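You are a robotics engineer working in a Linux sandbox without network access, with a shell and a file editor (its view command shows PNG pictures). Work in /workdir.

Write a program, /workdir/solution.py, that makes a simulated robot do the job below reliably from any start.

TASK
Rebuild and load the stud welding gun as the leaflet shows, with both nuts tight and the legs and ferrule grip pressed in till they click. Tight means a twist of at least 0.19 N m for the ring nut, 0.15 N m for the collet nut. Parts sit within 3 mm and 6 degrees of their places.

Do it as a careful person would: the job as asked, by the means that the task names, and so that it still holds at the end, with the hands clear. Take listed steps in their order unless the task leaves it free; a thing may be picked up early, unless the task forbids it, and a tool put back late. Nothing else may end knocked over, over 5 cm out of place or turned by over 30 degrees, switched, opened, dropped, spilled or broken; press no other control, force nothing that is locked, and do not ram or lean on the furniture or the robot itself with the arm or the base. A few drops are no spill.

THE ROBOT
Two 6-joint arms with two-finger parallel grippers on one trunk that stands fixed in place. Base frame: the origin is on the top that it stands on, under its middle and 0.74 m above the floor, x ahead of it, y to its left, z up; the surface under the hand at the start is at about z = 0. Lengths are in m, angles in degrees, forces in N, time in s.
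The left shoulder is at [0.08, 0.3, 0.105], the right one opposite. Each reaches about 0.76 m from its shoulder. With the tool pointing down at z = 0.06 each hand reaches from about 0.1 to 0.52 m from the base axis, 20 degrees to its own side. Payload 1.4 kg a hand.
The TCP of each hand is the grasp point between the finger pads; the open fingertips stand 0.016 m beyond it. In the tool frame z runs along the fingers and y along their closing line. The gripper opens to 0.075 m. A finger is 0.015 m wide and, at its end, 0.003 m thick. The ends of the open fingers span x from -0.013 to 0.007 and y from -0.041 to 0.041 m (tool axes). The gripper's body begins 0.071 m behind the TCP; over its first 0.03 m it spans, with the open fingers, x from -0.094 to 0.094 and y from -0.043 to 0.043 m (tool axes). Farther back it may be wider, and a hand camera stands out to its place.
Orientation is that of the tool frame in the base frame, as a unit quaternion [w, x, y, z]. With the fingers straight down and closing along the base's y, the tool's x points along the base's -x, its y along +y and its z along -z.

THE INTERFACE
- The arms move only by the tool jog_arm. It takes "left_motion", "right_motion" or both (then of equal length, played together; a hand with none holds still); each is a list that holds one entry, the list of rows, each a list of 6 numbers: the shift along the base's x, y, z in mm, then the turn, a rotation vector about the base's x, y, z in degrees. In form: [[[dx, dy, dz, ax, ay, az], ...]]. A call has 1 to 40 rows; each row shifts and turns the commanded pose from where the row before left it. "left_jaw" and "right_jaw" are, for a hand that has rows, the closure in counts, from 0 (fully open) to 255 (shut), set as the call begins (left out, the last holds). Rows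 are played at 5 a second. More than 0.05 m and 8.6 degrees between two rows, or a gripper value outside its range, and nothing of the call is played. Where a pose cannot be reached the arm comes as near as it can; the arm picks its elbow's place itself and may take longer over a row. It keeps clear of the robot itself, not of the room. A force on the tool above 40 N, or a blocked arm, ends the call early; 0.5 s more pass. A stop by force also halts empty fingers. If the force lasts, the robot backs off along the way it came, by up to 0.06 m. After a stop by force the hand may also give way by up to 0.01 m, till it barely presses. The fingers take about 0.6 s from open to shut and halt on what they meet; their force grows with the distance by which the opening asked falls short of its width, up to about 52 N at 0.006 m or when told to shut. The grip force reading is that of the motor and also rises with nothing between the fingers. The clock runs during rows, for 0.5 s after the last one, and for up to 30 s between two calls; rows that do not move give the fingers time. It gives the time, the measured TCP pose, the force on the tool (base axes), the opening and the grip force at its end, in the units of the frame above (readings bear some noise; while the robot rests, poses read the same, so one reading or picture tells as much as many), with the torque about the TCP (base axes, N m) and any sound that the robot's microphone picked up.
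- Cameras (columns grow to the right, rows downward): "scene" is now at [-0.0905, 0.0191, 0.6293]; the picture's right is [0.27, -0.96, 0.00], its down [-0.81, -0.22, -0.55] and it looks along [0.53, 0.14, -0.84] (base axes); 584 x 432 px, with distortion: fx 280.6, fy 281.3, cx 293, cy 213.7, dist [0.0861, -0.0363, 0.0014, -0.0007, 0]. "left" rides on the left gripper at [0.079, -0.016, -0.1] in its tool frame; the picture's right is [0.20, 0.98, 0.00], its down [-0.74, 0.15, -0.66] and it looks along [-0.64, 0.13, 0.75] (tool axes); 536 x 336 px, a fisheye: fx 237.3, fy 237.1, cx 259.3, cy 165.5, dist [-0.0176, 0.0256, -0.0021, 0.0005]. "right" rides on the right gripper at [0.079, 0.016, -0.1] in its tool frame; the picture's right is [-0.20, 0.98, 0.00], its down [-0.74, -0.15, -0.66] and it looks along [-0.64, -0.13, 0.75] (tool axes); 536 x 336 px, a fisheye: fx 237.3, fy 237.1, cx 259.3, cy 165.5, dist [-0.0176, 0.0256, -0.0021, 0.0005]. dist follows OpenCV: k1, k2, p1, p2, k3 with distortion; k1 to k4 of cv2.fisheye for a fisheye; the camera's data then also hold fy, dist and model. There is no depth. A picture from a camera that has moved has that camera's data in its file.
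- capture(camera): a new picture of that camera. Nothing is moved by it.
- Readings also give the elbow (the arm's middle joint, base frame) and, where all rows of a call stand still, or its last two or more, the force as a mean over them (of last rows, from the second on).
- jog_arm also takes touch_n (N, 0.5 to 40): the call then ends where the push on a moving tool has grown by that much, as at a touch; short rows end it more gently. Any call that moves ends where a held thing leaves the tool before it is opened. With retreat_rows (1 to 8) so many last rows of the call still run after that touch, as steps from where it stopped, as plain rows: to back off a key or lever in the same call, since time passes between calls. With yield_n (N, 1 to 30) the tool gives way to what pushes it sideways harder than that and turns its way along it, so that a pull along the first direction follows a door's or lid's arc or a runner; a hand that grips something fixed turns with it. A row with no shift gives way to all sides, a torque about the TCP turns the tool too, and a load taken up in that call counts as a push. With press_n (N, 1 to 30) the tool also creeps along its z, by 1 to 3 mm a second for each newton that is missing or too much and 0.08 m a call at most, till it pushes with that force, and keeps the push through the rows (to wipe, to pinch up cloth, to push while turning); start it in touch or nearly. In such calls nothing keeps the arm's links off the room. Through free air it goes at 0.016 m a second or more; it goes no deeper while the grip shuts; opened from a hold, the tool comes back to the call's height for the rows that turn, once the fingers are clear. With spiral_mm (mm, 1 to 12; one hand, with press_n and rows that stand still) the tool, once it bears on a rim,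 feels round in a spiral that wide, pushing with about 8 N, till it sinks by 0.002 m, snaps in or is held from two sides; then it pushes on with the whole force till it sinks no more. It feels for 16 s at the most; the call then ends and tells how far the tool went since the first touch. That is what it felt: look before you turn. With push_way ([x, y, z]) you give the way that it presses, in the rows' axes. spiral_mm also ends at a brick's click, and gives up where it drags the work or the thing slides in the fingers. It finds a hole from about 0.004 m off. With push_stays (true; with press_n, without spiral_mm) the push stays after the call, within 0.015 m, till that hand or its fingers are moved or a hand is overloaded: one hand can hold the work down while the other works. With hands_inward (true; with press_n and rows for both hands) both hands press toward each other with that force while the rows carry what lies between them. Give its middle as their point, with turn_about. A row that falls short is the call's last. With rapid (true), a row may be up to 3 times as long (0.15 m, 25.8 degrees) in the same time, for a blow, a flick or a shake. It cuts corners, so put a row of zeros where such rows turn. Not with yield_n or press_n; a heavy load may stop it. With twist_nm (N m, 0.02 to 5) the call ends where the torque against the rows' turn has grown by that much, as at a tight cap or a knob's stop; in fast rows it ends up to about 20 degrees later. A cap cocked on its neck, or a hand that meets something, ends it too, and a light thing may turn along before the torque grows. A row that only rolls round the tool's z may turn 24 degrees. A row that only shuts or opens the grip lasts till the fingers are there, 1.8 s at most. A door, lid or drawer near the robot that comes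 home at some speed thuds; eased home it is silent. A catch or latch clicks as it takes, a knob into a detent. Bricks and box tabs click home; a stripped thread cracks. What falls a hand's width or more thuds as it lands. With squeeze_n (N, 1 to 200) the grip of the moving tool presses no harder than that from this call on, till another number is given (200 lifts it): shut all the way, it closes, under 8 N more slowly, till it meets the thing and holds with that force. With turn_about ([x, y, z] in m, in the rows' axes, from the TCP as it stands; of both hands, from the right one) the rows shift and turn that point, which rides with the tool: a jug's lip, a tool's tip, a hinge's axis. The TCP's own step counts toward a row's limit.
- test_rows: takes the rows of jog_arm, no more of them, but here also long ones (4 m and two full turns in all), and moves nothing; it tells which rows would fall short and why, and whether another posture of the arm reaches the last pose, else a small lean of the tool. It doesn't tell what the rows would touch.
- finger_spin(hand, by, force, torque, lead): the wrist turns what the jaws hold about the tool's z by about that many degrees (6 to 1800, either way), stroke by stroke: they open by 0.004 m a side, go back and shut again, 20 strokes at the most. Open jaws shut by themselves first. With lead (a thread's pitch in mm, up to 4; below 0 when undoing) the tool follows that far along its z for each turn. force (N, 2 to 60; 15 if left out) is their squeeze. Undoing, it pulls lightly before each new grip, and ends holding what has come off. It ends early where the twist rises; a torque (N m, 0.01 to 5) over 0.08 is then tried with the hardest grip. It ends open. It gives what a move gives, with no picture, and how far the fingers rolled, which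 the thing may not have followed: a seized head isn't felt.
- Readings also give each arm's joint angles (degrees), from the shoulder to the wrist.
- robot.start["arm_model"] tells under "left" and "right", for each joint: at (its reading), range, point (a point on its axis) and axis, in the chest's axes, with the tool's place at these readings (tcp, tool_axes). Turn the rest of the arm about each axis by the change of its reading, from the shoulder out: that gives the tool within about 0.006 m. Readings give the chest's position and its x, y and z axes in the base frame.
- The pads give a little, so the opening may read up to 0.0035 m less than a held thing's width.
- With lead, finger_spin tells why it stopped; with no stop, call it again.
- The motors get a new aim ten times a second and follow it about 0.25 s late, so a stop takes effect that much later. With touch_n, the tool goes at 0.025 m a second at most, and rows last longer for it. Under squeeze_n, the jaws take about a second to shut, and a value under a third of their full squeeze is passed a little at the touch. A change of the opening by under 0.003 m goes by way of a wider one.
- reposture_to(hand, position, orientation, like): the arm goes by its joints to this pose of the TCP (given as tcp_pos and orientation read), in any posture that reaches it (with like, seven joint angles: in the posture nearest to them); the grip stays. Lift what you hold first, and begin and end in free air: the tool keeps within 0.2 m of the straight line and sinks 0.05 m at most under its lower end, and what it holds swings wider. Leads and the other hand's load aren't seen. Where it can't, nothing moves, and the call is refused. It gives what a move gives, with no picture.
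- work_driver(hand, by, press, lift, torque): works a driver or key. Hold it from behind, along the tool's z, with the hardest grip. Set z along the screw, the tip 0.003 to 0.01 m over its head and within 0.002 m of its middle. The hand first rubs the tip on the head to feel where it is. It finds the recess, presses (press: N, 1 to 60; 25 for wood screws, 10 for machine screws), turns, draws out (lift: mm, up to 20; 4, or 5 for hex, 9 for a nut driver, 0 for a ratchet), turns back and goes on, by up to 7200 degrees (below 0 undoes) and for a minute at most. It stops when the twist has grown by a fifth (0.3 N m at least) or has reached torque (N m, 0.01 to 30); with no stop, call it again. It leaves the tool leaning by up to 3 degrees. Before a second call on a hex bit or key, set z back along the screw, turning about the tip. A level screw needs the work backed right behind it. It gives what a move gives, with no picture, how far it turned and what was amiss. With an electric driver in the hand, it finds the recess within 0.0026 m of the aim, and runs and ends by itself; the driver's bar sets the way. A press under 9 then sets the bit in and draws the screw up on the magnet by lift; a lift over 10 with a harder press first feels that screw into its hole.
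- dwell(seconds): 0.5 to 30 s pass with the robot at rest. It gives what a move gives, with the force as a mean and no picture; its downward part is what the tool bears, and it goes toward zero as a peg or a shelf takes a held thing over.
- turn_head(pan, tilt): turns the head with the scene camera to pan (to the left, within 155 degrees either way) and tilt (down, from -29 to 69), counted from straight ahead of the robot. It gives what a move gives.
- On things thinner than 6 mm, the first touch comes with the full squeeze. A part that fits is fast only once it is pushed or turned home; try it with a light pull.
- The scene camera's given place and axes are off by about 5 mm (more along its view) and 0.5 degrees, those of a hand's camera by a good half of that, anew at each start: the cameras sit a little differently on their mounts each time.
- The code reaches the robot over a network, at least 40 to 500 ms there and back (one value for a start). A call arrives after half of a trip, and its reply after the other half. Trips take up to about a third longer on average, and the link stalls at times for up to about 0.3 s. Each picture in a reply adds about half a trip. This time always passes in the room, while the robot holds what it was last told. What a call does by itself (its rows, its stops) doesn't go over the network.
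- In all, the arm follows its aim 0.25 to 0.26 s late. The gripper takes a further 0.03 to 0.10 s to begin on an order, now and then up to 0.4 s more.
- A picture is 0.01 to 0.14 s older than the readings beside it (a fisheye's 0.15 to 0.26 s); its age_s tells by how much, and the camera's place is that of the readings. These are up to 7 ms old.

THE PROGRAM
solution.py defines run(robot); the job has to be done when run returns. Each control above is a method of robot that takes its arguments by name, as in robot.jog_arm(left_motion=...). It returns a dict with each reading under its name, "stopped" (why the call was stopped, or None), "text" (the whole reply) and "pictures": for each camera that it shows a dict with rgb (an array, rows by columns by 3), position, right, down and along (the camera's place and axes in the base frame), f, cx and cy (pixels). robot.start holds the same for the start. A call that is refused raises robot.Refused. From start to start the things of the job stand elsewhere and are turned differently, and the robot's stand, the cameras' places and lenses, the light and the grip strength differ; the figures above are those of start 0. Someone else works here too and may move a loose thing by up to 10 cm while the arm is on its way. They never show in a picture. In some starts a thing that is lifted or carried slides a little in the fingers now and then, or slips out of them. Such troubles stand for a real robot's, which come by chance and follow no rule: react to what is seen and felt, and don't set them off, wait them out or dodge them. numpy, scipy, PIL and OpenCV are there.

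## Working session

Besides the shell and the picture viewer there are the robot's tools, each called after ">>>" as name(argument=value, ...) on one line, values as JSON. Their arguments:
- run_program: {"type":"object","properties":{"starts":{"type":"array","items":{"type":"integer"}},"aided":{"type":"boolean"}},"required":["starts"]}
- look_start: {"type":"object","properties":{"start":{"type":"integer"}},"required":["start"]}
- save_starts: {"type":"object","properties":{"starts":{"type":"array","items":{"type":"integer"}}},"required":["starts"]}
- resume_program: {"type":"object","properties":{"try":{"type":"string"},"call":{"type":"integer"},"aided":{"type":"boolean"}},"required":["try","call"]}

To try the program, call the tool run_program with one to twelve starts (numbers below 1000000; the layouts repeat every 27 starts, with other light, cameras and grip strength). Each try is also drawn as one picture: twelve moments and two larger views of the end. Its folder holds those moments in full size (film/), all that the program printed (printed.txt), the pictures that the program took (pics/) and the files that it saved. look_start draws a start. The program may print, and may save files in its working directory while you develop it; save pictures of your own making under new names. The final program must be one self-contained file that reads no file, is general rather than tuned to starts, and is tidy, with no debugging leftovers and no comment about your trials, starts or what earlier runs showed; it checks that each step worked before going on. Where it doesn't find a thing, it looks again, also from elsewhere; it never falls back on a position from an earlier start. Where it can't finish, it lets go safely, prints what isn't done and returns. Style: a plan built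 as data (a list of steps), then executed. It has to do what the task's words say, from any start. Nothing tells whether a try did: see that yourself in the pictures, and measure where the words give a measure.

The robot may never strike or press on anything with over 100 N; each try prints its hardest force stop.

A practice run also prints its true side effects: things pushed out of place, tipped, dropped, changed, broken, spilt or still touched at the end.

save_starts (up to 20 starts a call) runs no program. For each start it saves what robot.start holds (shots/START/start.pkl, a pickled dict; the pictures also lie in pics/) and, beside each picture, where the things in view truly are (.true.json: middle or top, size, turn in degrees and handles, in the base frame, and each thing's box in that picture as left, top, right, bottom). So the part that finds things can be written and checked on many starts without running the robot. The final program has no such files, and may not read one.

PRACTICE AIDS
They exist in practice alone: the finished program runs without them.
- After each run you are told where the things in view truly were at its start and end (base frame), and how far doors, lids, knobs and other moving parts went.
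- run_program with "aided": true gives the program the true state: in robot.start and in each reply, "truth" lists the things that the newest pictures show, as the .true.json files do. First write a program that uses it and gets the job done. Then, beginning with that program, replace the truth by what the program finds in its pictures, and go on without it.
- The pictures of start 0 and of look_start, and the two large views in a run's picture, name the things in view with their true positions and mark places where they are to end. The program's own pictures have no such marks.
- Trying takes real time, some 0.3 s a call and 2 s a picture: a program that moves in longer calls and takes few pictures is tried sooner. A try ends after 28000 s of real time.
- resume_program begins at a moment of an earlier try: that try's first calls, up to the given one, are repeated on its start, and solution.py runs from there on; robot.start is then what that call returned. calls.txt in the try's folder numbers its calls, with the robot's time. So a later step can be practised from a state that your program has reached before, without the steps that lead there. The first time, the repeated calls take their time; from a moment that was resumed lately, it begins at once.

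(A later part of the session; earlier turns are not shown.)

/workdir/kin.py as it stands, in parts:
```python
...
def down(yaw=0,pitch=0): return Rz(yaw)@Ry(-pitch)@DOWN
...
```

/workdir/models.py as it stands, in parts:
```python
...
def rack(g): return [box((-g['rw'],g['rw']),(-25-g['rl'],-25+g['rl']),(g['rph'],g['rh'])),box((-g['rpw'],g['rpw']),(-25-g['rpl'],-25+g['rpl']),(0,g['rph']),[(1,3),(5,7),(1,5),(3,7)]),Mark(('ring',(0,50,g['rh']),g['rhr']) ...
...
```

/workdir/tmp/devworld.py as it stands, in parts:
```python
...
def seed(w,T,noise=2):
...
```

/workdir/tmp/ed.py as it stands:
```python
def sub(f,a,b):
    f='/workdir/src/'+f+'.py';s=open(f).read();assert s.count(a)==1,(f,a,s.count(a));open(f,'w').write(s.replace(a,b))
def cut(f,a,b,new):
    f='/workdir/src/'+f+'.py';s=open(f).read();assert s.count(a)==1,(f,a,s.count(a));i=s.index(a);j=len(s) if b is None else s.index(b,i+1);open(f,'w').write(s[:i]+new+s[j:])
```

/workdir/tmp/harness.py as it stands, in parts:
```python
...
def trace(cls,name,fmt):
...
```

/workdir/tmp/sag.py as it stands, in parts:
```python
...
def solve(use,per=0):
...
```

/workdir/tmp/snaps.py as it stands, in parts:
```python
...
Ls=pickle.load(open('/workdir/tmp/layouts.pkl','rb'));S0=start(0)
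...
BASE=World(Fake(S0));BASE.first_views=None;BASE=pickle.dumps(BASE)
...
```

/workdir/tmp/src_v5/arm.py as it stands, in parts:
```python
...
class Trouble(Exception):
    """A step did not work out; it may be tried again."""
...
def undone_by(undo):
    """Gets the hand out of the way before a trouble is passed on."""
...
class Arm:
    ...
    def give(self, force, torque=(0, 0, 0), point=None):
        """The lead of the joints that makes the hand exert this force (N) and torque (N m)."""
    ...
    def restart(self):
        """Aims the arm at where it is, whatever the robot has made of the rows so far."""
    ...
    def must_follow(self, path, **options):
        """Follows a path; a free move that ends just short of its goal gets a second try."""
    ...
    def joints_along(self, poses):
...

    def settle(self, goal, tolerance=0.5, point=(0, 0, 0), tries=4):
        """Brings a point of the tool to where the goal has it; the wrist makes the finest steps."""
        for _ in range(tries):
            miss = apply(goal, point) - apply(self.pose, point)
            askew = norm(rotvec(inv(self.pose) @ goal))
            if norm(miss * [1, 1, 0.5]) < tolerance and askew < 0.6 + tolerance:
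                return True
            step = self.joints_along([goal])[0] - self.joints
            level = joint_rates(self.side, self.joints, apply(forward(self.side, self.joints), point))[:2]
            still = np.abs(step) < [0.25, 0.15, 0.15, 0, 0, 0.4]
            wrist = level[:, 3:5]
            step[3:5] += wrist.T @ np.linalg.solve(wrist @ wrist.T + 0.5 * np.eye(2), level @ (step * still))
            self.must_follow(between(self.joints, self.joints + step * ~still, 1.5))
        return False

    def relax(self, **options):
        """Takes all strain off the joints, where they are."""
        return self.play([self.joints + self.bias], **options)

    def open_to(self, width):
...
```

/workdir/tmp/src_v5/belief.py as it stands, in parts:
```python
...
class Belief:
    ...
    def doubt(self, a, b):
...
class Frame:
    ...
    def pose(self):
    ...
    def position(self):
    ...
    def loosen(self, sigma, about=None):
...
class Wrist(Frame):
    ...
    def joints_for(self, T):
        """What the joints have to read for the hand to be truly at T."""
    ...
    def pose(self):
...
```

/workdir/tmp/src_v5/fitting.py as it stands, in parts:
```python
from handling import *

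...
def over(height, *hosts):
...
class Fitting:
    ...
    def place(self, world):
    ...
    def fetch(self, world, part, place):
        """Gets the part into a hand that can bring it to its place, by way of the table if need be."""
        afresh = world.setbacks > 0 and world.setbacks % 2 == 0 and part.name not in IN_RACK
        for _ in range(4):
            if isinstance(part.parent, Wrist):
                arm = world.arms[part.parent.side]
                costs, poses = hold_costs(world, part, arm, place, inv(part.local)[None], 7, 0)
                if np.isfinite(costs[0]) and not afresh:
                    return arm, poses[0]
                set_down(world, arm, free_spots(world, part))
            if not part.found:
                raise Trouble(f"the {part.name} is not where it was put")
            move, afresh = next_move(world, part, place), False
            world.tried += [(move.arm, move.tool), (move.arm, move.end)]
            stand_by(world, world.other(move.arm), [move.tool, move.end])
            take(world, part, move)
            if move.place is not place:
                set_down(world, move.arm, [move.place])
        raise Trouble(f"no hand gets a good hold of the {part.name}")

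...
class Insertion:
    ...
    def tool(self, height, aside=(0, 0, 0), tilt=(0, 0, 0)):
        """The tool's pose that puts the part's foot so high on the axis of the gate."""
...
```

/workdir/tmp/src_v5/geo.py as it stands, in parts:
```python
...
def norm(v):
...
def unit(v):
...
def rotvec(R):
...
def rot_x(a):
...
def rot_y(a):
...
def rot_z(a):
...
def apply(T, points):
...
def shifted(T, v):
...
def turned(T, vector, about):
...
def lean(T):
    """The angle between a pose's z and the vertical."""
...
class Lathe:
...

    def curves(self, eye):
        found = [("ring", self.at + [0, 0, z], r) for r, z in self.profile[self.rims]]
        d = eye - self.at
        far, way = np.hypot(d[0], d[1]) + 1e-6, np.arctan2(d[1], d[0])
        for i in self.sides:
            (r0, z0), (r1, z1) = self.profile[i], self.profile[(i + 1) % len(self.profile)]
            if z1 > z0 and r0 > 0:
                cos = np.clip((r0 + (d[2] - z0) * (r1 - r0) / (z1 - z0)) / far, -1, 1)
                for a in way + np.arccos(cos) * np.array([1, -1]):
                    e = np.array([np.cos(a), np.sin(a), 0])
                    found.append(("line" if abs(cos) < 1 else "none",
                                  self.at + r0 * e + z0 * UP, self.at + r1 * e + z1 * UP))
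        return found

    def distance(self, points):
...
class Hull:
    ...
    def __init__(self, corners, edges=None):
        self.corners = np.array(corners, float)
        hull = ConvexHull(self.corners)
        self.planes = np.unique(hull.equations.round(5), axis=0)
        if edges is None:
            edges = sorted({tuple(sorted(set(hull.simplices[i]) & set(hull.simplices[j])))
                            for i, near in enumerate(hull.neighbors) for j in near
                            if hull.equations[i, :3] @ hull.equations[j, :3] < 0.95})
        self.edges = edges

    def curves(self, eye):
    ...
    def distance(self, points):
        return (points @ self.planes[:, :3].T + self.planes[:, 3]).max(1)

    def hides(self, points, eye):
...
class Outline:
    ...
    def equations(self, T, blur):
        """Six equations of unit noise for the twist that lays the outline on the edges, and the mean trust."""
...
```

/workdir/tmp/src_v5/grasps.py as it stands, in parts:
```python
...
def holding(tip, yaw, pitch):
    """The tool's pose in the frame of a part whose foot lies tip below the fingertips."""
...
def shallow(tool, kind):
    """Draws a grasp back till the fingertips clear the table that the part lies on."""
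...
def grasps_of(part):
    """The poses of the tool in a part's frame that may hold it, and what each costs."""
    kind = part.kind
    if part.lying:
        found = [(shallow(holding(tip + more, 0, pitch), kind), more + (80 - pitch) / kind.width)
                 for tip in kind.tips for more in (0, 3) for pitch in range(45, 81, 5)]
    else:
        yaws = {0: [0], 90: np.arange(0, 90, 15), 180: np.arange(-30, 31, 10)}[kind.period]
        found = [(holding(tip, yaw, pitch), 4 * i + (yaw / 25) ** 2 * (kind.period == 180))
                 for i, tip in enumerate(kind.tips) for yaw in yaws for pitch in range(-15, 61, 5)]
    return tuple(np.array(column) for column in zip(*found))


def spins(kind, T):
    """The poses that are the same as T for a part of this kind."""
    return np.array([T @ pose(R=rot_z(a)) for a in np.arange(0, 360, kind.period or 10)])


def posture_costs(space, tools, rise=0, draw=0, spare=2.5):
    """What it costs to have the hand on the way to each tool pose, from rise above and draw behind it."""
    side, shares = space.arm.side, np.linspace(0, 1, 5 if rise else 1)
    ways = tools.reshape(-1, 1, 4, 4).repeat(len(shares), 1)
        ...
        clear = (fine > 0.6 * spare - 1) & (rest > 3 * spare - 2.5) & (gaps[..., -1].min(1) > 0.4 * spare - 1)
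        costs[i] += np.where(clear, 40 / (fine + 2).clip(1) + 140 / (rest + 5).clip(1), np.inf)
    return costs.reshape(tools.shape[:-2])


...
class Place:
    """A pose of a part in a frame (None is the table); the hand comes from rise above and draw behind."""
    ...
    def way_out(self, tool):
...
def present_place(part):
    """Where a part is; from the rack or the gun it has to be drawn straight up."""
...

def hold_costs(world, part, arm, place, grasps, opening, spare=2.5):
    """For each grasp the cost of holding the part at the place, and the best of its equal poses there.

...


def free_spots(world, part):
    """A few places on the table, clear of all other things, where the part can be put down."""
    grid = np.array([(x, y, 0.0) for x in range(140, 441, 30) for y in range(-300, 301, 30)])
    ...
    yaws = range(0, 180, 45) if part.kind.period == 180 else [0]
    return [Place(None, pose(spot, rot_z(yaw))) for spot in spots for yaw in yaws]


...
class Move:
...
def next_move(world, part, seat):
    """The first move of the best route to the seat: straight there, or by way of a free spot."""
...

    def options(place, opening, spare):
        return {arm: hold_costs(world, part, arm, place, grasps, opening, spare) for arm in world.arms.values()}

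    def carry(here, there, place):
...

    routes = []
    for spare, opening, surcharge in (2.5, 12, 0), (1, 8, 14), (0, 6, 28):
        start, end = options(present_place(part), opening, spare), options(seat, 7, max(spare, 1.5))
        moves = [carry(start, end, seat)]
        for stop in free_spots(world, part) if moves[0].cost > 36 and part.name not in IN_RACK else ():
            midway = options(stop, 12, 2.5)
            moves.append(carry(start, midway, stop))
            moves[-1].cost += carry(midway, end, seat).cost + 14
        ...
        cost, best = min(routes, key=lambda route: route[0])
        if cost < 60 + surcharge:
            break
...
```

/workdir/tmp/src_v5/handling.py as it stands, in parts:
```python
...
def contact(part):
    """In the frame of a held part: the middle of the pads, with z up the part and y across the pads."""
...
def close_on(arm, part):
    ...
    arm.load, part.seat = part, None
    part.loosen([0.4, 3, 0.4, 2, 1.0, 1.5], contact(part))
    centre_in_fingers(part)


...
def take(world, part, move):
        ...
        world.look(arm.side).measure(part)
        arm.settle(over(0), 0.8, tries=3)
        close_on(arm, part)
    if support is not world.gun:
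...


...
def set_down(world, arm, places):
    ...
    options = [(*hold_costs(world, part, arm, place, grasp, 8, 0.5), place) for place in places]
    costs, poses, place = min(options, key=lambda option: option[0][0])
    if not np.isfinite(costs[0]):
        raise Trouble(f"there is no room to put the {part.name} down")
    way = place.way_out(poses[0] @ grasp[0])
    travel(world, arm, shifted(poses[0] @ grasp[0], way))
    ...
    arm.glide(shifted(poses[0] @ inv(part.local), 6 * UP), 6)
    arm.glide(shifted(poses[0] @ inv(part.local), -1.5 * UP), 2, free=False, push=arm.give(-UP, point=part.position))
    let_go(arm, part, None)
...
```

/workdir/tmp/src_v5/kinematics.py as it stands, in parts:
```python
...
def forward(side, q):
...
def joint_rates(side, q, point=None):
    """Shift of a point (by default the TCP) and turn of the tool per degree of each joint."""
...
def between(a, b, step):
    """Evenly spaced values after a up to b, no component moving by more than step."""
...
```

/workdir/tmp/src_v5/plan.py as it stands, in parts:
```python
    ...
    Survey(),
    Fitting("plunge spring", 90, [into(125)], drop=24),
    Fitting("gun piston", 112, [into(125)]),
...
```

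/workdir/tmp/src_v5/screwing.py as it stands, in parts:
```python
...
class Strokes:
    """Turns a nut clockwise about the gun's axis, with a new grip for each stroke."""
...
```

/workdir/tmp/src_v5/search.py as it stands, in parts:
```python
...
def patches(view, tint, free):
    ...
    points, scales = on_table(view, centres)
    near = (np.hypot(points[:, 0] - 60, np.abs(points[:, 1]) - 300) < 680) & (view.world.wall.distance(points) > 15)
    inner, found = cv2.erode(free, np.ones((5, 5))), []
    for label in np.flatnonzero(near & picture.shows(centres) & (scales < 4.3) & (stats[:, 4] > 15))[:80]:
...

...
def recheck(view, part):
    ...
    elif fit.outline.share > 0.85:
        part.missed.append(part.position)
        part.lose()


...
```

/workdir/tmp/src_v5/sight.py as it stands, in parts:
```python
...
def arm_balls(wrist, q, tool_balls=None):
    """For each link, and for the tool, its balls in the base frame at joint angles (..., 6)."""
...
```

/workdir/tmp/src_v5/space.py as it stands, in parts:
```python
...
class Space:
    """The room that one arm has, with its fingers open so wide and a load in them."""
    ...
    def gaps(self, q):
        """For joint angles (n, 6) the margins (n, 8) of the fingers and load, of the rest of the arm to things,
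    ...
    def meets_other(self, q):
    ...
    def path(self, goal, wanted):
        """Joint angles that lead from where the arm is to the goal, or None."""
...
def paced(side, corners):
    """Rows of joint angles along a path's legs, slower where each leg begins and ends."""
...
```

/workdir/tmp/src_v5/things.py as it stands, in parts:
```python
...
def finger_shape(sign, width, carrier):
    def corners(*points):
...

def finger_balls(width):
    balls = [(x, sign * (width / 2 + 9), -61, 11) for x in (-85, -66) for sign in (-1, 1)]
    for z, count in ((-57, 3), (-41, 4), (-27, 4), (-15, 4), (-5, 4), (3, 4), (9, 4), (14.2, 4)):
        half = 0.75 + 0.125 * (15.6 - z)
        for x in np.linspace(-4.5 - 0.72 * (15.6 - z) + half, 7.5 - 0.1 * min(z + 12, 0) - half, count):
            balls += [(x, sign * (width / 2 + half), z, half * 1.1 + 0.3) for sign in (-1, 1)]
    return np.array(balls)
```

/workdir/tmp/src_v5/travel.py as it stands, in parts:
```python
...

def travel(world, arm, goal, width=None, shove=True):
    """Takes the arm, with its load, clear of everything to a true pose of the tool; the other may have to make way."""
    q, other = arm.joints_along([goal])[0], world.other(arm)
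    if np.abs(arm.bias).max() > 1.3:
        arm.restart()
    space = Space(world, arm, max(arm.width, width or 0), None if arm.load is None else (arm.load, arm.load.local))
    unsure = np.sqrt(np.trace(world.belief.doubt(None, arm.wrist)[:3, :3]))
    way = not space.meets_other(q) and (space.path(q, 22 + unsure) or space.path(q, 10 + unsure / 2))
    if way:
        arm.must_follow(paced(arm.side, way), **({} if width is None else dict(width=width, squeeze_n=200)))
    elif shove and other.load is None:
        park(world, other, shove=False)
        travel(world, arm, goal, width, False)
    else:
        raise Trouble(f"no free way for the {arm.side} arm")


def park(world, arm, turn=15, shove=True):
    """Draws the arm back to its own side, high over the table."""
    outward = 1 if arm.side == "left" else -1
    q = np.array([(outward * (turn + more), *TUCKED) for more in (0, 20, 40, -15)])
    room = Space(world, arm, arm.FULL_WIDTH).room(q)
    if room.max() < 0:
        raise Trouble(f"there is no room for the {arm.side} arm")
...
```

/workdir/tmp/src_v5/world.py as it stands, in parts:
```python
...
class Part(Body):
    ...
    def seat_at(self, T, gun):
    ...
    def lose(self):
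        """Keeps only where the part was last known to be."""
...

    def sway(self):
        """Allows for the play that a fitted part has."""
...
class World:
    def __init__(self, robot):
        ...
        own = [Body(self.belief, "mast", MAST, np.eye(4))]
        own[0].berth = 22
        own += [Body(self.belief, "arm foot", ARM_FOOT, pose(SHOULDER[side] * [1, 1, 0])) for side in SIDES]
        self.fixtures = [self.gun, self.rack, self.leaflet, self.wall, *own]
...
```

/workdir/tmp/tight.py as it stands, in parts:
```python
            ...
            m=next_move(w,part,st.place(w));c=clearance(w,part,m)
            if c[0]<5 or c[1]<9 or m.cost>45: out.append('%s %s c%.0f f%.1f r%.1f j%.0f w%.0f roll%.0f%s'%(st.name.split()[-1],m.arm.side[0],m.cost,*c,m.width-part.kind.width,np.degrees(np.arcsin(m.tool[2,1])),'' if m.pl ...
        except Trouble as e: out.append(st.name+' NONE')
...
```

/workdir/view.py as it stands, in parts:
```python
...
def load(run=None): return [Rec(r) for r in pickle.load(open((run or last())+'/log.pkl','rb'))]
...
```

```bash
cd /workdir && cat > tmp/q5.py <<'E'
from snaps import *
w=pickle.loads(BASE);seed(w,Ls[20],0);part=w.parts['plunge spring'];tip=15.5;arm=w.arms['left']
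sp=Space(w,arm,part.kind.width+6,ignore=[part],alone=True)
def rep(q):
    g=arm_balls(arm.wrist,q[None],sp.tool);g=g[:-1]+[g[-1][:,:15],g[-1][:,15:]];out=[]
    for b in (w.gun,w.leaflet):
        for i,G in enumerate(g):
            d=b.distance(G[0,:,:3])-G[0,:,3]
            if d.min()<9: out.append('%s L%d b%d %.1f'%(b.name[:3],i,d.argmin(),d.min()))
    return out
for y,p,r in [(0,0,0),(0,-10,0),(0,5,0),(-10,5,0),(-10,0,0),(-20,10,0),(-10,0,4),(0,-5,4),(-10,-10,0),(-80,15,0),(-90,15,0),(-100,10,0),(-90,10,10),(-90,5,15)]:
    T=pose(part.position,rot_z(y))@pose(tip*UP)@pose(R=rot_x(r))@pose(-tip*UP)@holding(tip,0,p);q=arm.wrist.joints_for(T);print(y,p,r,q.round(),rep(q))
E
./py tmp/q5.py; python3 - <<'E'
import cv2,numpy as np,glob
a=cv2.imread('/workdir/runs/038_start209/pics/046_scene.png')[10:150,130:330];b=cv2.imread('/workdir/runs/038_start209/pics/048_right.png')[::-1,::-1][20:230,20:320]
cv2.imwrite('/workdir/tmp/a.png',np.hstack([cv2.resize(a,(800,560),interpolation=cv2.INTER_CUBIC),cv2.resize(b,(800,560),interpolation=cv2.INTER_CUBIC)]))
E
```

```text
0 0 0 [-20.  46. -30. -17.   0.  20.] ['gun L6 b14 1.4', 'gun L7 b16 3.2', 'lea L2 b4 -10.4', 'lea L3 b0 -2.5', 'lea L4 b0 1.6', 'lea L5 b0 4.6', 'lea L6 b7 2.1']
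0 -10 0 [-18.  62. -57.   4.  -3.  18.] ['gun L7 b24 4.3', 'lea L2 b4 -13.0', 'lea L3 b0 -6.3', 'lea L4 b0 0.7']
0 5 0 [-20.  40. -21. -25.   2.  20.] ['gun L6 b14 -5.5', 'gun L7 b16 2.7', 'lea L2 b4 -6.2', 'lea L3 b0 -0.6', 'lea L4 b0 4.1', 'lea L5 b0 6.5', 'lea L6 b7 3.3']
-10 5 0 [-21.  41. -22. -25.   1.  11.] ['gun L6 b14 -5.5', 'gun L7 b18 1.4', 'lea L2 b4 -4.1', 'lea L3 b0 4.6', 'lea L6 b7 2.7']
-10 0 0 [-21.  47. -31. -17.   0.  11.] ['gun L6 b14 1.4', 'gun L7 b20 1.2', 'lea L2 b4 -2.5', 'lea L3 b0 5.5', 'lea L6 b7 6.2']
-20 10 0 [-22.  35. -13. -34.   0.   2.] ['gun L6 b14 -13.2', 'gun L7 b18 -0.3', 'lea L3 b0 6.0', 'lea L6 b7 1.5']
-10 0 4 [-22.  48. -33. -15.   4.  12.] ['gun L6 b14 -0.0', 'gun L7 b20 -1.7']
0 -5 4 [-20.  55. -46.  -5.   2.  21.] ['gun L6 b14 7.0', 'gun L7 b24 1.3', 'lea L2 b4 1.1', 'lea L3 b0 8.3', 'lea L6 b7 8.1']
-10 -10 0 [-20.  65. -63.   7.  -2.  10.] ['gun L7 b20 0.2', 'lea L2 b4 0.4', 'lea L3 b0 7.1']
-80 15 0 [-21.  32.  -8. -33. -13. -58.] ['gun L7 b18 -0.5', 'lea L3 b0 1.8', 'lea L4 b0 6.8', 'lea L6 b14 5.0']
-90 15 0 [-21.  33. -10. -30. -14. -68.] ['gun L7 b19 2.3', 'lea L3 b0 2.1', 'lea L4 b0 6.7', 'lea L6 b14 -10.1']
-100 10 0 [-24.  35. -13. -26. -10. -76.] ['gun L7 b19 -0.7', 'lea L6 b14 -21.7']
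-90 10 10 [-25.  26.   2. -43.  -5. -65.] ['gun L6 b4 8.5', 'gun L7 b18 -1.3', 'lea L6 b14 6.5']
-90 5 15 [-28.  24.   6. -48.   3. -63.] ['gun L6 b4 2.0', 'gun L7 b10 -5.3']
```

View /workdir/tmp/a.png

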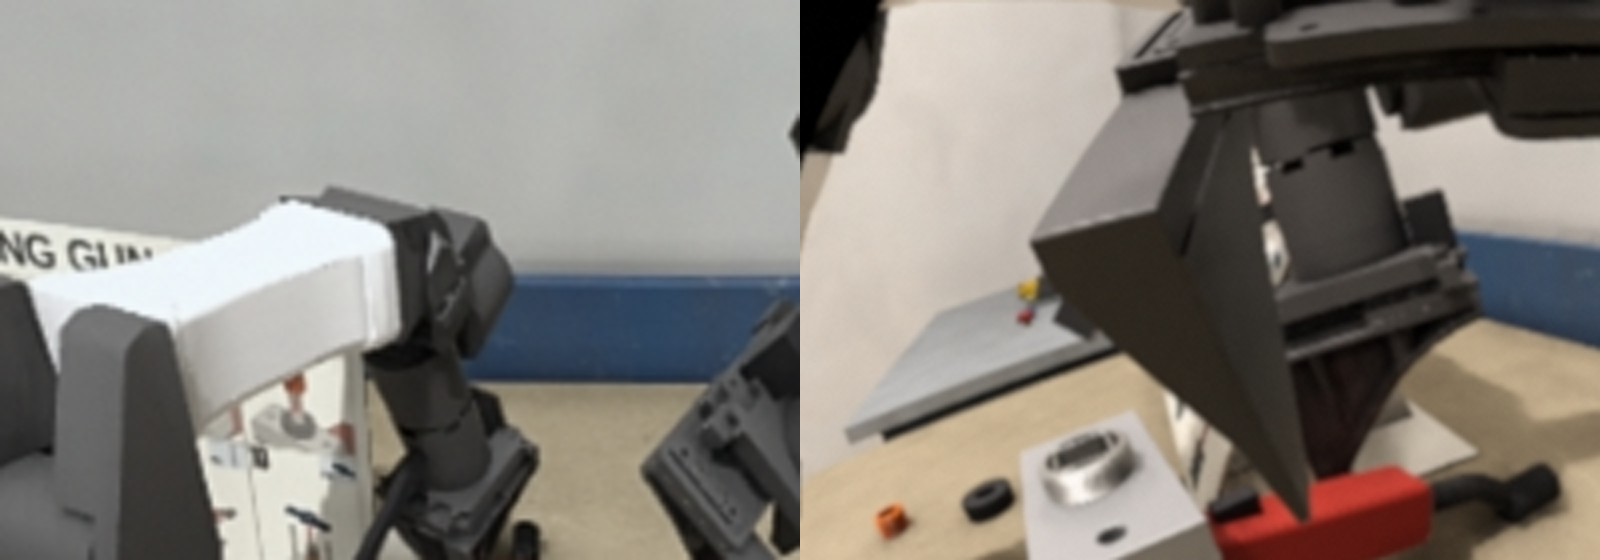

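```bash
cd /workdir && cat > tmp/e2.py <<'E'
from ed import *
cut('geo','''        self.planes = np.unique(hull.equations.round(5), axis=0)
''','''    def curves(self, eye):
        return [("line", self.corners[i]''','''        normals = hull.equations[:, :3]
        creases = [(i, j) for i, near in enumerate(hull.neighbors) for j in near if normals[i] @ normals[j] < 0.95]
        shared = {tuple(sorted(set(hull.simplices[i]) & set(hull.simplices[j]))) for i, j in creases}
        self.edges = sorted(shared) if edges is None else edges
        self.planes = np.unique(hull.equations.round(5), axis=0)
        ways = np.unique(unit([*normals, *(normals[i] + normals[j] for i, j in creases)]).round(5), axis=0)
        self.bounds = ways.T, (self.corners @ ways.T).max(0)

''')
sub('geo','''        return (points @ self.planes[:, :3].T + self.planes[:, 3]).max(1)
''','''        return (points @ self.bounds[0] - self.bounds[1]).max(1)
''')
E
./py tmp/e2.py; cat > tmp/q6.py <<'E'
from snaps import *
# how far the finger hulls stick out of the balls
B=finger_balls(24);out=[]
for s in finger_shape(1,24,False):
    c=s.corners;rng=np.random.default_rng(0);h=ConvexHull(c)
    P=np.concatenate([rng.dirichlet([.3,.3,.3],400)@c[t] for t in h.simplices])
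    d=(np.linalg.norm(P[:,None]-B[:,:3],axis=2)-B[:,3]).min(1);P[:,1]-=12
    m=P[:,1]>1
    for z0 in range(-65,16,8):
        k=m&(P[:,2]>=z0)&(P[:,2]<z0+8)
        if k.any(): i=np.flatnonzero(k)[d[k].argmax()];print(z0,round(d[i],1),P[i].round(),end=' | ')
    print()
print(len(B))
E
./py tmp/q6.py; ./py tmp/q5.py
```

```text
-17 1.9 [ 7.  6. -9.] | -9 1.8 [ 1.  6. -8.] | -1 3.8 [-16.   6.   2.] | 7 2.4 [-11.   4.   8.] | 15 1.1 [-3.  2. 16.] | 
-65 3.5 [ 12.  21. -58.] | -57 4.5 [-10.  18. -50.] | -49 4.3 [ 11.  17. -46.] | -41 3.5 [ 10.   1. -33.] | -33 3.4 [ -2.  14. -31.] | -25 3.2 [-29.   9. -17.] | -17 2.6 [-11.   9.  -9.] | -9 3.7 [-22.   8.  -7.] | -1 3.7 [-16.   6.   2.] | 
-65 7.0 [-10.  21. -64.] | -57 4.5 [-10.  19. -55.] | -49 3.2 [-13.  17. -49.] | -41 0.4 [-44.   1. -40.] | 
66
0 0 0 [-20.  46. -30. -17.   0.  20.] ['gun L6 b14 3.7', 'gun L7 b24 4.3', 'lea L2 b4 -5.2', 'lea L3 b0 -2.5', 'lea L4 b0 1.6', 'lea L6 b7 8.4']
0 -10 0 [-18.  62. -57.   4.  -3.  18.] ['gun L7 b24 4.3', 'lea L2 b4 -13.0', 'lea L3 b0 6.9']
0 5 0 [-20.  40. -21. -25.   2.  20.] ['gun L6 b14 -5.5', 'gun L7 b20 4.3', 'lea L3 b0 -0.6', 'lea L4 b0 4.1', 'lea L5 b0 6.5', 'lea L6 b7 4.4']
-10 5 0 [-21.  41. -22. -25.   1.  11.] ['gun L6 b14 -5.5', 'gun L7 b20 1.7', 'lea L3 b0 4.6', 'lea L6 b7 7.2']
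-10 0 0 [-21.  47. -31. -17.   0.  11.] ['gun L6 b14 2.6', 'gun L7 b20 1.2', 'lea L2 b4 -0.0', 'lea L3 b0 5.5']
-20 10 0 [-22.  35. -13. -34.   0.   2.] ['gun L6 b14 -13.2', 'gun L7 b18 0.8', 'lea L6 b7 5.0']
-10 0 4 [-22.  48. -33. -15.   4.  12.] ['gun L6 b14 0.6', 'gun L7 b20 -1.7']
0 -5 4 [-20.  55. -46.  -5.   2.  21.] ['gun L7 b24 1.3', 'lea L2 b4 1.1', 'lea L3 b0 8.3']
-10 -10 0 [-20.  65. -63.   7.  -2.  10.] ['gun L7 b18 0.9', 'lea L2 b4 0.4']
-80 15 0 [-21.  32.  -8. -33. -13. -58.] ['gun L7 b18 0.6', 'lea L6 b14 5.0']
-90 15 0 [-21.  33. -10. -30. -14. -68.] ['gun L7 b18 2.3', 'lea L6 b14 -10.1']
-100 10 0 [-24.  35. -13. -26. -10. -76.] ['gun L7 b19 -0.5', 'lea L6 b14 -21.7']
-90 10 10 [-25.  26.   2. -43.  -5. -65.] ['gun L7 b18 -1.3', 'lea L6 b14 6.5']
-90 5 15 [-28.  24.   6. -48.   3. -63.] ['gun L6 b2 4.2', 'gun L7 b10 -5.3']
```

```bash
cd /workdir && cat > tmp/e2.py <<'E'
from ed import *
cut('things','def finger_balls(width):',None,'''def finger_balls(width):
    """Balls that fill both fingers, and small ones along their outer edges, in the tool frame."""
    balls = [(x, 9, -61, 11) for x in (-85, -66)]
    for z, count in ((-57, 3), (-41, 4), (-27, 4), (-15, 4), (-5, 4), (3, 4), (9, 4), (14.2, 4)):
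        half = 0.75 + 0.125 * (15.6 - z)
        for x in np.linspace(-4.5 - 0.72 * (15.6 - z) + half, 7.5 - 0.1 * min(z + 12, 0) - half, count):
            balls.append((x, half, z, half * 1.1 + 0.3))
    for edge in ([(7.5, 6.5, -12.6), (11.7, 20.9, -57.9)], [(-16.5, 6.5, 1.9), (-42.8, 12.5, -38.1)]):
        balls += [(*point, 0.3) for point in np.linspace(*edge, 8)]
    balls = np.array(balls) + (0, width / 2, 0, 0)
    return np.vstack([balls, balls * (1, -1, 1, 1)])
''')
cut('grasps','def hold_costs(','def free_spots(','''def hold_costs(world, part, arm, place, grasps, opening, spare=2.5, rolls=(0,)):
    """For each grasp the cost of holding the part at the place, and the best of its equal poses there.

    The fingers may tip the part by rolls; poses of the hand that have been tried in vain cost more."""
    space = Space(world, arm, part.kind.width + opening, ignore=[part], alone=True)
    poses = spins(part.kind, place.pose, 10 if len(rolls) == 1 else 5)
    poses = np.concatenate([poses @ turned(np.eye(4), (roll, 0, 0), part.middle) for roll in rolls])
    tools = poses[:, None] @ grasps
    costs = posture_costs(space, tools, place.rise, place.draw, spare)
    for tried in [tool for user, tool in world.tried if user is arm]:
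        costs += 12 * np.exp(-(((tools - tried) / [0.5, 0.5, 0.5, 35]) ** 2).sum((-1, -2)))
    return costs.min(0), poses[costs.argmin(0)]


''')
sub('grasps','''def spins(kind, T):''','''def spins(kind, T, step):''')
sub('grasps','kind.period or 10)','kind.period or step)')
E
./py tmp/e2.py; grep -n "spins(" src/*.py; cat > tmp/q7.py <<'E'
from snaps import *
import time
for k,name in (20,'plunge spring'),(21,'collet nut'),(16,'ceramic ferrule'),(15,'gun piston'):
    w=pickle.loads(BASE);seed(w,Ls[k],0)
    for st in PLAN[1:]:
        if st.name==name: break
        if not isinstance(st,Tightening): w.parts[st.name].seat_at(st.at(st.rest),w.gun)
    part=w.parts[name];g,base=grasps_of(part)
    for berth in 0,-6:
      w.leaflet.berth=berth
      for spare,op,rolls in (2.5,12,(0,)),(1,8,(0,)),(1,8,(0,5,-5)),(0,6,(0,)),(0,6,(0,5,-5,10,-10)):
        t=time.time();best=(np.inf,)
        for arm in w.arms.values():
            c,p=hold_costs(w,part,arm,present_place(part),g,op,spare,rolls);i=(c+base).argmin()
            if c[i]+base[i]<best[0]:
                T=p[i]@g[i];sp=Space(w,arm,part.kind.width+op,ignore=[part],alone=True);way=present_place(part).way_out(T)
                G=sp.gaps(arm.wrist.joints_for(np.array([shifted(T,s*way) for s in (0,.5,1)])))
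                best=(round(c[i]+base[i]),arm.side,round(G[0,0],1),round(G[:,1].min()+berth,1),T[:3,2].round(2),T[:3,1].round(2))
        print(k,berth,spare,len(rolls),*best,'%.1fs'%(time.time()-t))
E
./py tmp/q7.py
```

```text
src/grasps.py:33:def spins(kind, T, step):
src/grasps.py:93:    poses = spins(part.kind, place.pose, 10 if len(rolls) == 1 else 5)
20 0 2.5 1 inf 0.8s
20 0 1 1 51 left -0.4 0.7 [ 0.04 -0.26 -0.97] [0.99 0.16 0.  ] 0.8s
20 0 1 3 41 left 0.7 2.0 [ 0.1  -0.25 -0.96] [0.99 0.07 0.09] 4.9s
20 0 0 1 49 left -0.2 0.7 [ 0.04 -0.26 -0.97] [0.99 0.16 0.  ] 0.8s
20 0 0 5 34 left 0.5 4.6 [ 0.19 -0.25 -0.95] [0.98 0.07 0.17] 8.0s
20 -6 2.5 1 inf 0.8s
20 -6 1 1 35 left 0.6 -0.6 [ 0.04 -0.26 -0.97] [0.99 0.16 0.  ] 0.8s
20 -6 1 3 29 left 0.8 0.7 [ 0.1  -0.25 -0.96] [0.99 0.07 0.09] 4.9s
20 -6 0 1 34 left 0.8 -0.6 [ 0.04 -0.26 -0.97] [0.99 0.16 0.  ] 0.8s
20 -6 0 5 27 left 2.8 1.3 [ 0.16 -0.26 -0.95] [ 0.98 -0.02  0.17] 8.0s
21 0 2.5 1 inf 0.6s
21 0 1 1 26 left 0.7 18.4 [-0.49 -0.51 -0.71] [ 0.72 -0.69  0.  ] 0.7s
21 0 1 3 20 left 3.8 12.5 [-0.54 -0.47 -0.7 ] [ 0.59 -0.81  0.09] 3.9s
21 0 0 1 25 left 0.9 18.4 [-0.49 -0.51 -0.71] [ 0.72 -0.69  0.  ] 0.7s
21 0 0 5 20 left 3.3 16.7 [-0.48 -0.45 -0.75] [ 0.51 -0.84  0.17] 6.6s
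21 -6 2.5 1 inf 0.6s
21 -6 1 1 26 left 0.7 12.4 [-0.49 -0.51 -0.71] [ 0.72 -0.69  0.  ] 0.7s
21 -6 1 3 20 left 3.8 6.5 [-0.54 -0.47 -0.7 ] [ 0.59 -0.81  0.09] 3.9s
21 -6 0 1 25 left 0.9 12.4 [-0.49 -0.51 -0.71] [ 0.72 -0.69  0.  ] 0.7s
21 -6 0 5 20 left 3.3 10.7 [-0.48 -0.45 -0.75] [ 0.51 -0.84  0.17] 6.7s
16 0 2.5 1 inf 0.3s
16 0 1 1 24 left 13.2 13.1 [-0.32 -0.69 -0.64] [ 0.91 -0.42  0.  ] 0.3s
16 0 1 3 21 left 13.5 13.3 [-0.38 -0.66 -0.64] [ 0.87 -0.5   0.  ] 1.8s
16 0 0 1 25 left 13.8 13.1 [-0.32 -0.69 -0.64] [ 0.91 -0.42  0.  ] 0.3s
16 0 0 5 22 left 14.1 13.3 [-0.38 -0.66 -0.64] [ 0.87 -0.5   0.  ] 3.1s
16 -6 2.5 1 inf 0.3s
16 -6 1 1 24 left 13.2 7.1 [-0.32 -0.69 -0.64] [ 0.91 -0.42  0.  ] 0.3s
16 -6 1 3 21 left 13.5 7.3 [-0.38 -0.66 -0.64] [ 0.87 -0.5   0.  ] 1.8s
16 -6 0 1 25 left 13.8 7.1 [-0.32 -0.69 -0.64] [ 0.91 -0.42  0.  ] 0.3s
16 -6 0 5 22 left 14.1 7.3 [-0.38 -0.66 -0.64] [ 0.87 -0.5   0.  ] 3.2s
15 0 2.5 1 inf 0.1s
15 0 1 1 29 left 35.9 77.7 [-0.05 -0.25 -0.97] [-0.98  0.19  0.  ] 0.1s
15 0 1 3 20 left 36.4 64.8 [-0.13 -0.31 -0.94] [-0.9   0.44 -0.02] 0.3s
15 0 0 1 28 left 36.6 77.7 [-0.05 -0.25 -0.97] [-0.98  0.19  0.  ] 0.1s
15 0 0 5 19 left 37.3 53.9 [-0.14 -0.39 -0.91] [-0.9   0.43 -0.04] 0.5s
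15 -6 2.5 1 inf 0.1s
15 -6 1 1 29 left 35.9 71.7 [-0.05 -0.25 -0.97] [-0.98  0.19  0.  ] 0.1s
15 -6 1 3 20 left 36.4 58.8 [-0.13 -0.31 -0.94] [-0.9   0.44 -0.02] 0.3s
15 -6 0 1 28 left 36.6 71.7 [-0.05 -0.25 -0.97] [-0.98  0.19  0.  ] 0.1s
15 -6 0 5 19 left 37.3 47.9 [-0.14 -0.39 -0.91] [-0.9   0.43 -0.04] 0.5s
```

```bash
cd /workdir && cat > tmp/e2.py <<'E'
from ed import *
cut('travel','def travel(world','def park(','''def travel(world, arm, goal, width=None, shove=True):
    """Takes the arm, with its load, clear of everything to a true pose of the tool; the other may have to make way.

    Empty fingers get to width: they close before the way and open after it."""
    q, other = arm.joints_along([goal])[0], world.other(arm)
    if np.abs(arm.bias).max() > 1.3:
        arm.restart()
    narrow = min(arm.width, width or arm.width)
    space = Space(world, arm, narrow, None if arm.load is None else (arm.load, arm.load.local))
    unsure = np.sqrt(np.trace(world.belief.doubt(None, arm.wrist)[:3, :3]))
    way = not space.meets_other(q) and (space.path(q, 22 + unsure) or space.path(q, 10 + unsure / 2))
    if way:
        arm.must_follow(paced(arm.side, way), **(dict(width=width, squeeze_n=200) if width == narrow else {}))
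        if width is not None and width > narrow + 1:
            arm.open_to(width)
    elif shove and other.load is None:
        park(world, other, shove=False)
        travel(world, arm, goal, width, False)
    else:
        raise Trouble(f"no free way for the {arm.side} arm")


''')
sub('world','''        own[0].berth = 22
''','''        own[0].berth, self.leaflet.berth = 22, -5
''')
sub('grasps','''    poses = np.concatenate([poses @ turned(np.eye(4), (roll, 0, 0), part.middle) for roll in rolls])
''','''    held = (part.kind.tips[-1] + part.kind.height) / 2 * UP
    poses = np.concatenate([poses @ turned(np.eye(4), (roll, 0, 0), held) for roll in rolls])
''')
sub('grasps','''    def options(place, opening, spare):
        return {arm: hold_costs(world, part, arm, place, grasps, opening, spare) for arm in world.arms.values()}
''','''    def options(place, *terms):
        return {arm: hold_costs(world, part, arm, place, grasps, *terms) for arm in world.arms.values()}
''')
sub('grasps','''    for spare, opening, surcharge in (2.5, 12, 0), (1, 8, 14), (0, 6, 28):
        start, end = options(present_place(part), opening, spare), options(seat, 7, max(spare, 1.5))
''','''    for spare, opening, roll, surcharge in (2.5, 12, 0, 0), (1, 8, 5, 9), (0, 6, 10, 18):
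        rolls = range(-roll, roll + 1, 5) if part.loose else (0,)
        start, end = options(present_place(part), opening, spare, rolls), options(seat, 7, max(spare, 1.5))
''')
sub('grasps','if cost < 60 + surcharge:','if cost < 45 + surcharge:')
sub('handling','''    part.loosen([0.4, 3, 0.4, 2, 1.0, 1.5], contact(part))
''','''    part.loosen([0.4, 3, 0.4, 2 + 3 * abs(part.local[1, 2]) / RAD, 1.0, 1.5], contact(part))
''')
sub('handling','''        arm.settle(over(0), 0.8, tries=3)
        close_on''','''        if arm.settle(over(0), 0.8, tries=3) > 3.5:
            arm.restart()
            raise Trouble(f"the hand does not get down to the {part.name}")
        close_on''')
cut('arm','    def settle(','    def relax(','''    def settle(self, goal, tolerance=0.5, point=(0, 0, 0), tries=4):
        """Brings a point of the tool to where the goal has it, and tells how far off it stays.

        The wrist makes the finest steps."""
        for _ in range(tries):
            miss = apply(goal, point) - apply(self.pose, point)
            askew = norm(rotvec(inv(self.pose) @ goal))
            if norm(miss * [1, 1, 0.5]) < tolerance and askew < 0.6 + tolerance:
                break
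            step = self.joints_along([goal])[0] - self.joints
            level = joint_rates(self.side, self.joints, apply(forward(self.side, self.joints), point))[:2]
            still = np.abs(step) < [0.25, 0.15, 0.15, 0, 0, 0.4]
            wrist = level[:, 3:5]
            step[3:5] += wrist.T @ np.linalg.solve(wrist @ wrist.T + 0.5 * np.eye(2), level @ (step * still))
            self.must_follow(between(self.joints, self.joints + step * ~still, 1.5))
        return norm(apply(goal, point) - apply(self.pose, point))

''')
E
./py tmp/e2.py; grep -n "settle(" src/*.py; sed -i 's/if c\[0\]<5 or c\[1\]<9/if c[0]<5 or c[1]<12/' tmp/tight.py; (./py tmp/tight.py $(seq 0 13) > tmp/o1.txt & ./py tmp/tight.py $(seq 14 26) > tmp/o2.txt; wait); cat tmp/o1.txt tmp/o2.txt
```

```text
src/arm.py:138:    def settle(self, goal, tolerance=0.5, point=(0, 0, 0), tries=4):
src/fitting.py:151:        arm.settle(self.tool(level + 4), 0.5, self.part.local[:3, 3], tries=2)
src/handling.py:89:        part.unsettle(4, 4)
src/handling.py:101:        arm.settle(over(clear), 1.8, tries=2)
src/handling.py:104:        if arm.settle(over(0), 0.8, tries=3) > 3.5:
src/handling.py:144:    part.unsettle(3, 3)
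src/screwing.py:73:        self.arm.settle(self.tool(self.yaw, self.slant, self.height(self.turned)), 1.0, tries=2)
src/search.py:93:        part.unsettle(20, 10)
src/world.py:66:    def unsettle(self, mm, degrees):
0 8s 
1 7s 
2 11s nut r c32 f30.2 r4.2 j54 w8 roll5
3 9s 
4 10s 
5 7s 
6 8s plate r c21 f34.0 r11.4 j56 w12 roll0
7 8s 
8 8s 
9 11s nut l c31 f51.9 r3.0 j13 w8 roll5 | plate l c28 f35.1 r6.7 j39 w12 roll0
10 11s plate l c29 f29.0 r5.1 j70 w8 roll-5
11 11s 
12 8s 
13 8s 
14 8s 
15 10s piston l c43 f36.2 r2.2 j6 w8 roll5 | plate r c22 f45.4 r10.1 j61 w12 roll0 | grip l c28 f19.8 r7.8 j8 w12 roll0
16 13s ferrule l c37 f13.5 r4.9 j53 w8 roll0
17 7s 
18 7s 
19 7s 
20 20s spring l c40 f0.8 r6.8 j27 w8 roll5 | grip l c29 f64.6 r10.2 j45 w12 roll0
21 15s nut l c30 f3.8 r12.4 j32 w8 roll5
22 7s 
23 8s plate r c22 f44.3 r10.3 j18 w12 roll0
24 8s plate r c23 f3.5 r23.8 j51 w12 roll0
25 9s plate r c21 f52.9 r11.4 j7 w12 roll0
26 9s collet r c25 f18.7 r10.5 j12 w12 roll0
```

```bash
cd /workdir && cat > tmp/e2.py <<'E'
from ed import *
sub('grasps','(1, 8, 5, 9), (0, 6, 10, 18)','(1, 8, 5, 16), (0, 6, 10, 22)')
sub('grasps','if cost < 45 + surcharge:','if cost < 55:')
sub('grasps','''        costs[i] += np.where(clear, 40 / (fine + 2).clip(1) + 140 / (rest + 5).clip(1), np.inf)
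''','''        narrowness = 40 / (fine + 2).clip(1) + 8 * (2.5 - fine).clip(0) + 140 / (rest + 5).clip(1)
        costs[i] += np.where(clear, narrowness, np.inf)
''')
E
./py tmp/e2.py; sed -i 's/or c\[1\]<12/or c[1]<9/' tmp/tight.py; (./py tmp/tight.py 2 9 10 15 > tmp/o1.txt & ./py tmp/tight.py 16 20 21 24 > tmp/o2.txt; wait); cat tmp/o1.txt tmp/o2.txt
```

```text
2 10s nut l c46 f38.0 r9.4 j15 w12 roll0 via
9 9s nut l c52 f36.7 r13.0 j18 w12 roll0 via | plate l c28 f35.1 r6.7 j39 w12 roll0
10 10s plate l c51 f31.3 r7.1 j37 w12 roll0 via
15 11s piston l c43 f36.2 r2.2 j6 w8 roll5 | grip l c28 f19.8 r7.8 j8 w12 roll0
16 20s ferrule l c41 f13.5 r4.9 j53 w8 roll0
20 33s spring l c37 f2.8 r5.2 j34 w6 roll10
21 16s nut l c30 f3.8 r12.4 j32 w8 roll5
24 8s plate r c23 f3.5 r23.8 j51 w12 roll0
```

```bash
cd /workdir && cat > tmp/q8.py <<'E'
from snaps import *
w=pickle.loads(BASE);seed(w,Ls[2],0)
for st in PLAN[1:]:
    part=w.parts[st.name]
    if isinstance(st,Tightening):
        s=Strokes(w,part,st);print('   strokes',s.arm.side,s.slant,s.first,s.last);part.seat_at(pose(st.rest*UP),w.gun);continue
    g,base=grasps_of(part);out=[]
    for arm in w.arms.values():
        c,p=hold_costs(w,part,arm,st.place(w),g,7,2.5);i=(c+base).argmin();sp=Space(w,arm,part.kind.width+7,ignore=[part],alone=True)
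        a,_=hold_costs(w,part,arm,present_place(part),g,12,2.5)
        out.append('%s seat %.0f f%.1f n%d/%d here %.0f sum %.0f'%(arm.side[0],c[i],sp.gaps(arm.wrist.joints_for((p[i]@g[i])[None]))[0,0],np.isfinite(c).sum(),len(c),a.min(),(a+c+base).min()))
    print(st.name,out);part.seat_at(st.at(st.rest),w.gun)
E
./py tmp/q8.py
```

```text
plunge spring ['l seat 8 f4.9 n24/32 here 5 sum 16', 'r seat 8 f4.9 n24/32 here 5 sum 18']
gun piston ['l seat 3 f23.4 n57/96 here 7 sum 12', 'r seat 3 f23.4 n57/96 here 12 sum 20']
ring nut ['l seat 8 f8.1 n9/16 here 4 sum 13', 'r seat 8 f8.1 n9/16 here 8 sum 17']
   strokes left 20 30 -126
dust bellows ['l seat 8 f5.8 n9/16 here 8 sum 16', 'r seat 8 f5.8 n9/16 here 7 sum 16']
stud collet ['l seat 7 f6.0 n9/16 here 10 sum 20', 'r seat 7 f6.0 n9/16 here inf sum inf']
collet nut ['l seat 7 f7.3 n8/16 here 14 sum inf', 'r seat 7 f7.3 n8/16 here inf sum inf']
   strokes right 35 114 -18
long weld stud ['l seat 6 f8.8 n8/16 here 11 sum 20', 'r seat 6 f8.8 n8/16 here 8 sum 17']
first gun leg ['l seat 9 f12.6 n31/48 here 25 sum 36', 'r seat 13 f11.8 n24/48 here 4 sum 20']
second gun leg ['l seat 13 f11.8 n24/48 here inf sum inf', 'r seat 9 f12.6 n31/48 here 2 sum 13']
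foot plate ['l seat 6 f18.5 n34/112 here 5 sum 13', 'r seat 6 f18.5 n34/112 here 4 sum 13']
ferrule grip ['l seat 11 f3.3 n7/16 here inf sum inf', 'r seat 11 f3.3 n7/16 here 2 sum 16']
ceramic ferrule ['l seat 16 f2.1 n7/16 here 14 sum 31', 'r seat 16 f2.1 n7/16 here 4 sum 22']
```

```bash
cd /workdir && cat > tmp/e2.py <<'E'
from ed import *
sub('grasps','''        found = [(shallow(holding(tip + more, 0, pitch), kind), more + (80 - pitch) / kind.width)
                 for tip in kind.tips for more in (0, 3) for pitch in range(45, 81, 5)]
''','''        found = [(shallow(holding(tip + more, 0, pitch) @ flip, kind), more + abs(80 - pitch) / kind.width)
                 for tip in kind.tips for more in (0, 3) for pitch in range(45, 136, 9)
                 for flip in (np.eye(4), pose((3, 0, 0), rot_z(180)))]
''')
sub('grasps','''    """A few places on the table, clear of all other things, where the part can be put down."""''',
'''    """A few places on the table, clear of all other things, to stand the part, or to lay it if it has fallen."""''')
sub('grasps','''    return [Place(None, pose(spot, rot_z(yaw))) for spot in spots for yaw in yaws]
''','''    standing = [pose(spot, rot_z(yaw)) for spot in spots for yaw in yaws if part.name not in IN_RACK]
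    laid = [pose(spot + part.high[0] * UP, rot_z(yaw) @ rot_y(90)) @ pose(-part.middle)
            for spot in spots[:2] for yaw in range(0, 360, 45) if part.fallen and part.kind.period != 180]
    return [Place(None, T) for T in standing + laid]
''')
sub('grasps','''        for stop in free_spots(world, part) if moves[0].cost > 36 and part.name not in IN_RACK else ():
            midway = options(stop, 12, 2.5)
''','''        if moves[0].cost > 36 and not stops:
            stops = [(stop, options(stop, 12, 2.5)) for stop in free_spots(world, part)]
        for stop, midway in stops:
''')
sub('grasps','''    routes = []
''','''    routes, stops = [], []
''')
sub('handling','''    costs, poses, place = min(options, key=lambda option: option[0][0])
    if not np.isfinite(costs[0]):
        raise Trouble(f"there is no room to put the {part.name} down")
''','''    options = [option for option in options if np.isfinite(option[0][0])]
    if not options:
        raise Trouble(f"there is no room to put the {part.name} down")
    _, poses, place = min(options, key=lambda option: option[0][0] + lean(option[2].pose) / 3)
''')
sub('handling','push=arm.give(-UP, point=part.position))','push=arm.give(-UP))')
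sub('world','''    def sway(self):''','''    def dismiss(self):
        """Gives up the sighting of a loose part, and trusts another one there less."""
        if self.loose:
            self.missed.append(self.position)
            self.lose()

    def sway(self):''')
sub('search','''        part.missed.append(part.position)
        part.lose()
''','''        part.dismiss()
''')
sub('search','''    near = (np.hypot(points[:, 0] - 60, np.abs(points[:, 1]) - 300) < 680) & (view.world.wall.distance(points) > 15)
''','''    near = (np.hypot(points[:, 0] - 60, np.abs(points[:, 1]) - 300) < 680) & (points[:, 0] > -80)
    near &= view.world.wall.distance(points) > 15
''')
sub('fitting','''            move, afresh = next_move(world, part, place), False
''','''            with undone_by(part.dismiss):
                move, afresh = next_move(world, part, place), False
''')
E
./py tmp/e2.py; cat > tmp/q3.py <<'E'
from harness import *
import plan
for run,c,n in [('147',65,'gun piston'),('149',60,'gun piston'),('151',86,'gun piston'),('124',239,'stud collet')][int(sys.argv[1])::2]:
    w=pickle.load(open(f'/workdir/runs/037_start{run}/trouble{c}.pkl','rb'))
    for b in w.bodies: b.shape={'gun body':GUN,'rack':RACK,'leaflet':LEAFLET,'wall':BACK_WALL,'mast':MAST,'arm foot':ARM_FOOT}.get(b.name) or KINDS[b.name].shape
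    part=w.parts[n];step=[s for s in plan.PLAN if getattr(s,'name','')==n][0];t=time.time()
    print(run,apply(part.pose,part.middle).round(),'axis',part.pose[:3,2].round(2),'rack',w.rack.position.round(),end=' ')
    try:
        m=next_move(w,part,step.place(w));print(round(m.cost),m.arm.side,m.width,m.tool[:3,2],m.tool[:3,0],'->',m.place.pose[:3,3],m.place.pose[:3,2],m.end[:3,2],round(time.time()-t))
    except Trouble as e: print(e,round(time.time()-t))
E
./py tmp/q3.py 0 & ./py tmp/q3.py 1; wait
```

```text
147 [564. 188.  10.] axis [ 0.98  0.18 -0.03] rack [378. -95.   0.] 67 left 29.6 [ 0.28  0.03 -0.96] [-0.94 -0.18 -0.28] -> [149.49  20.51   9.6 ] [ 0.71 -0.71  0.  ] [ 0.22 -0.22 -0.95] 1
151 [  89. -195.    9.] axis [ 0.5  -0.86 -0.02] rack [ 328. -397.    0.] no arm can bring the gun piston to its place 1
149 [201. 327.   9.] axis [-0.92  0.39 -0.01] rack [ 380. -143.    0.] 77 left 29.6 [-0.4   0.18 -0.9 ] [-0.83  0.35  0.44] -> [170.   61.    9.6] [0. 1. 0.] [ 0.    0.45 -0.89] 1
124 [ 357. -249.    6.] axis [0.72 0.69 0.  ] rack [ 331. -393.    0.] 42 right 19.4 [-0.04  0.05 -1.  ] [-0.78 -0.62  0.  ] -> [ 280.88 -148.79  154.7 ] [ 0. -0.  1.] [ 0.64  0.77 -0.  ] 18
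```

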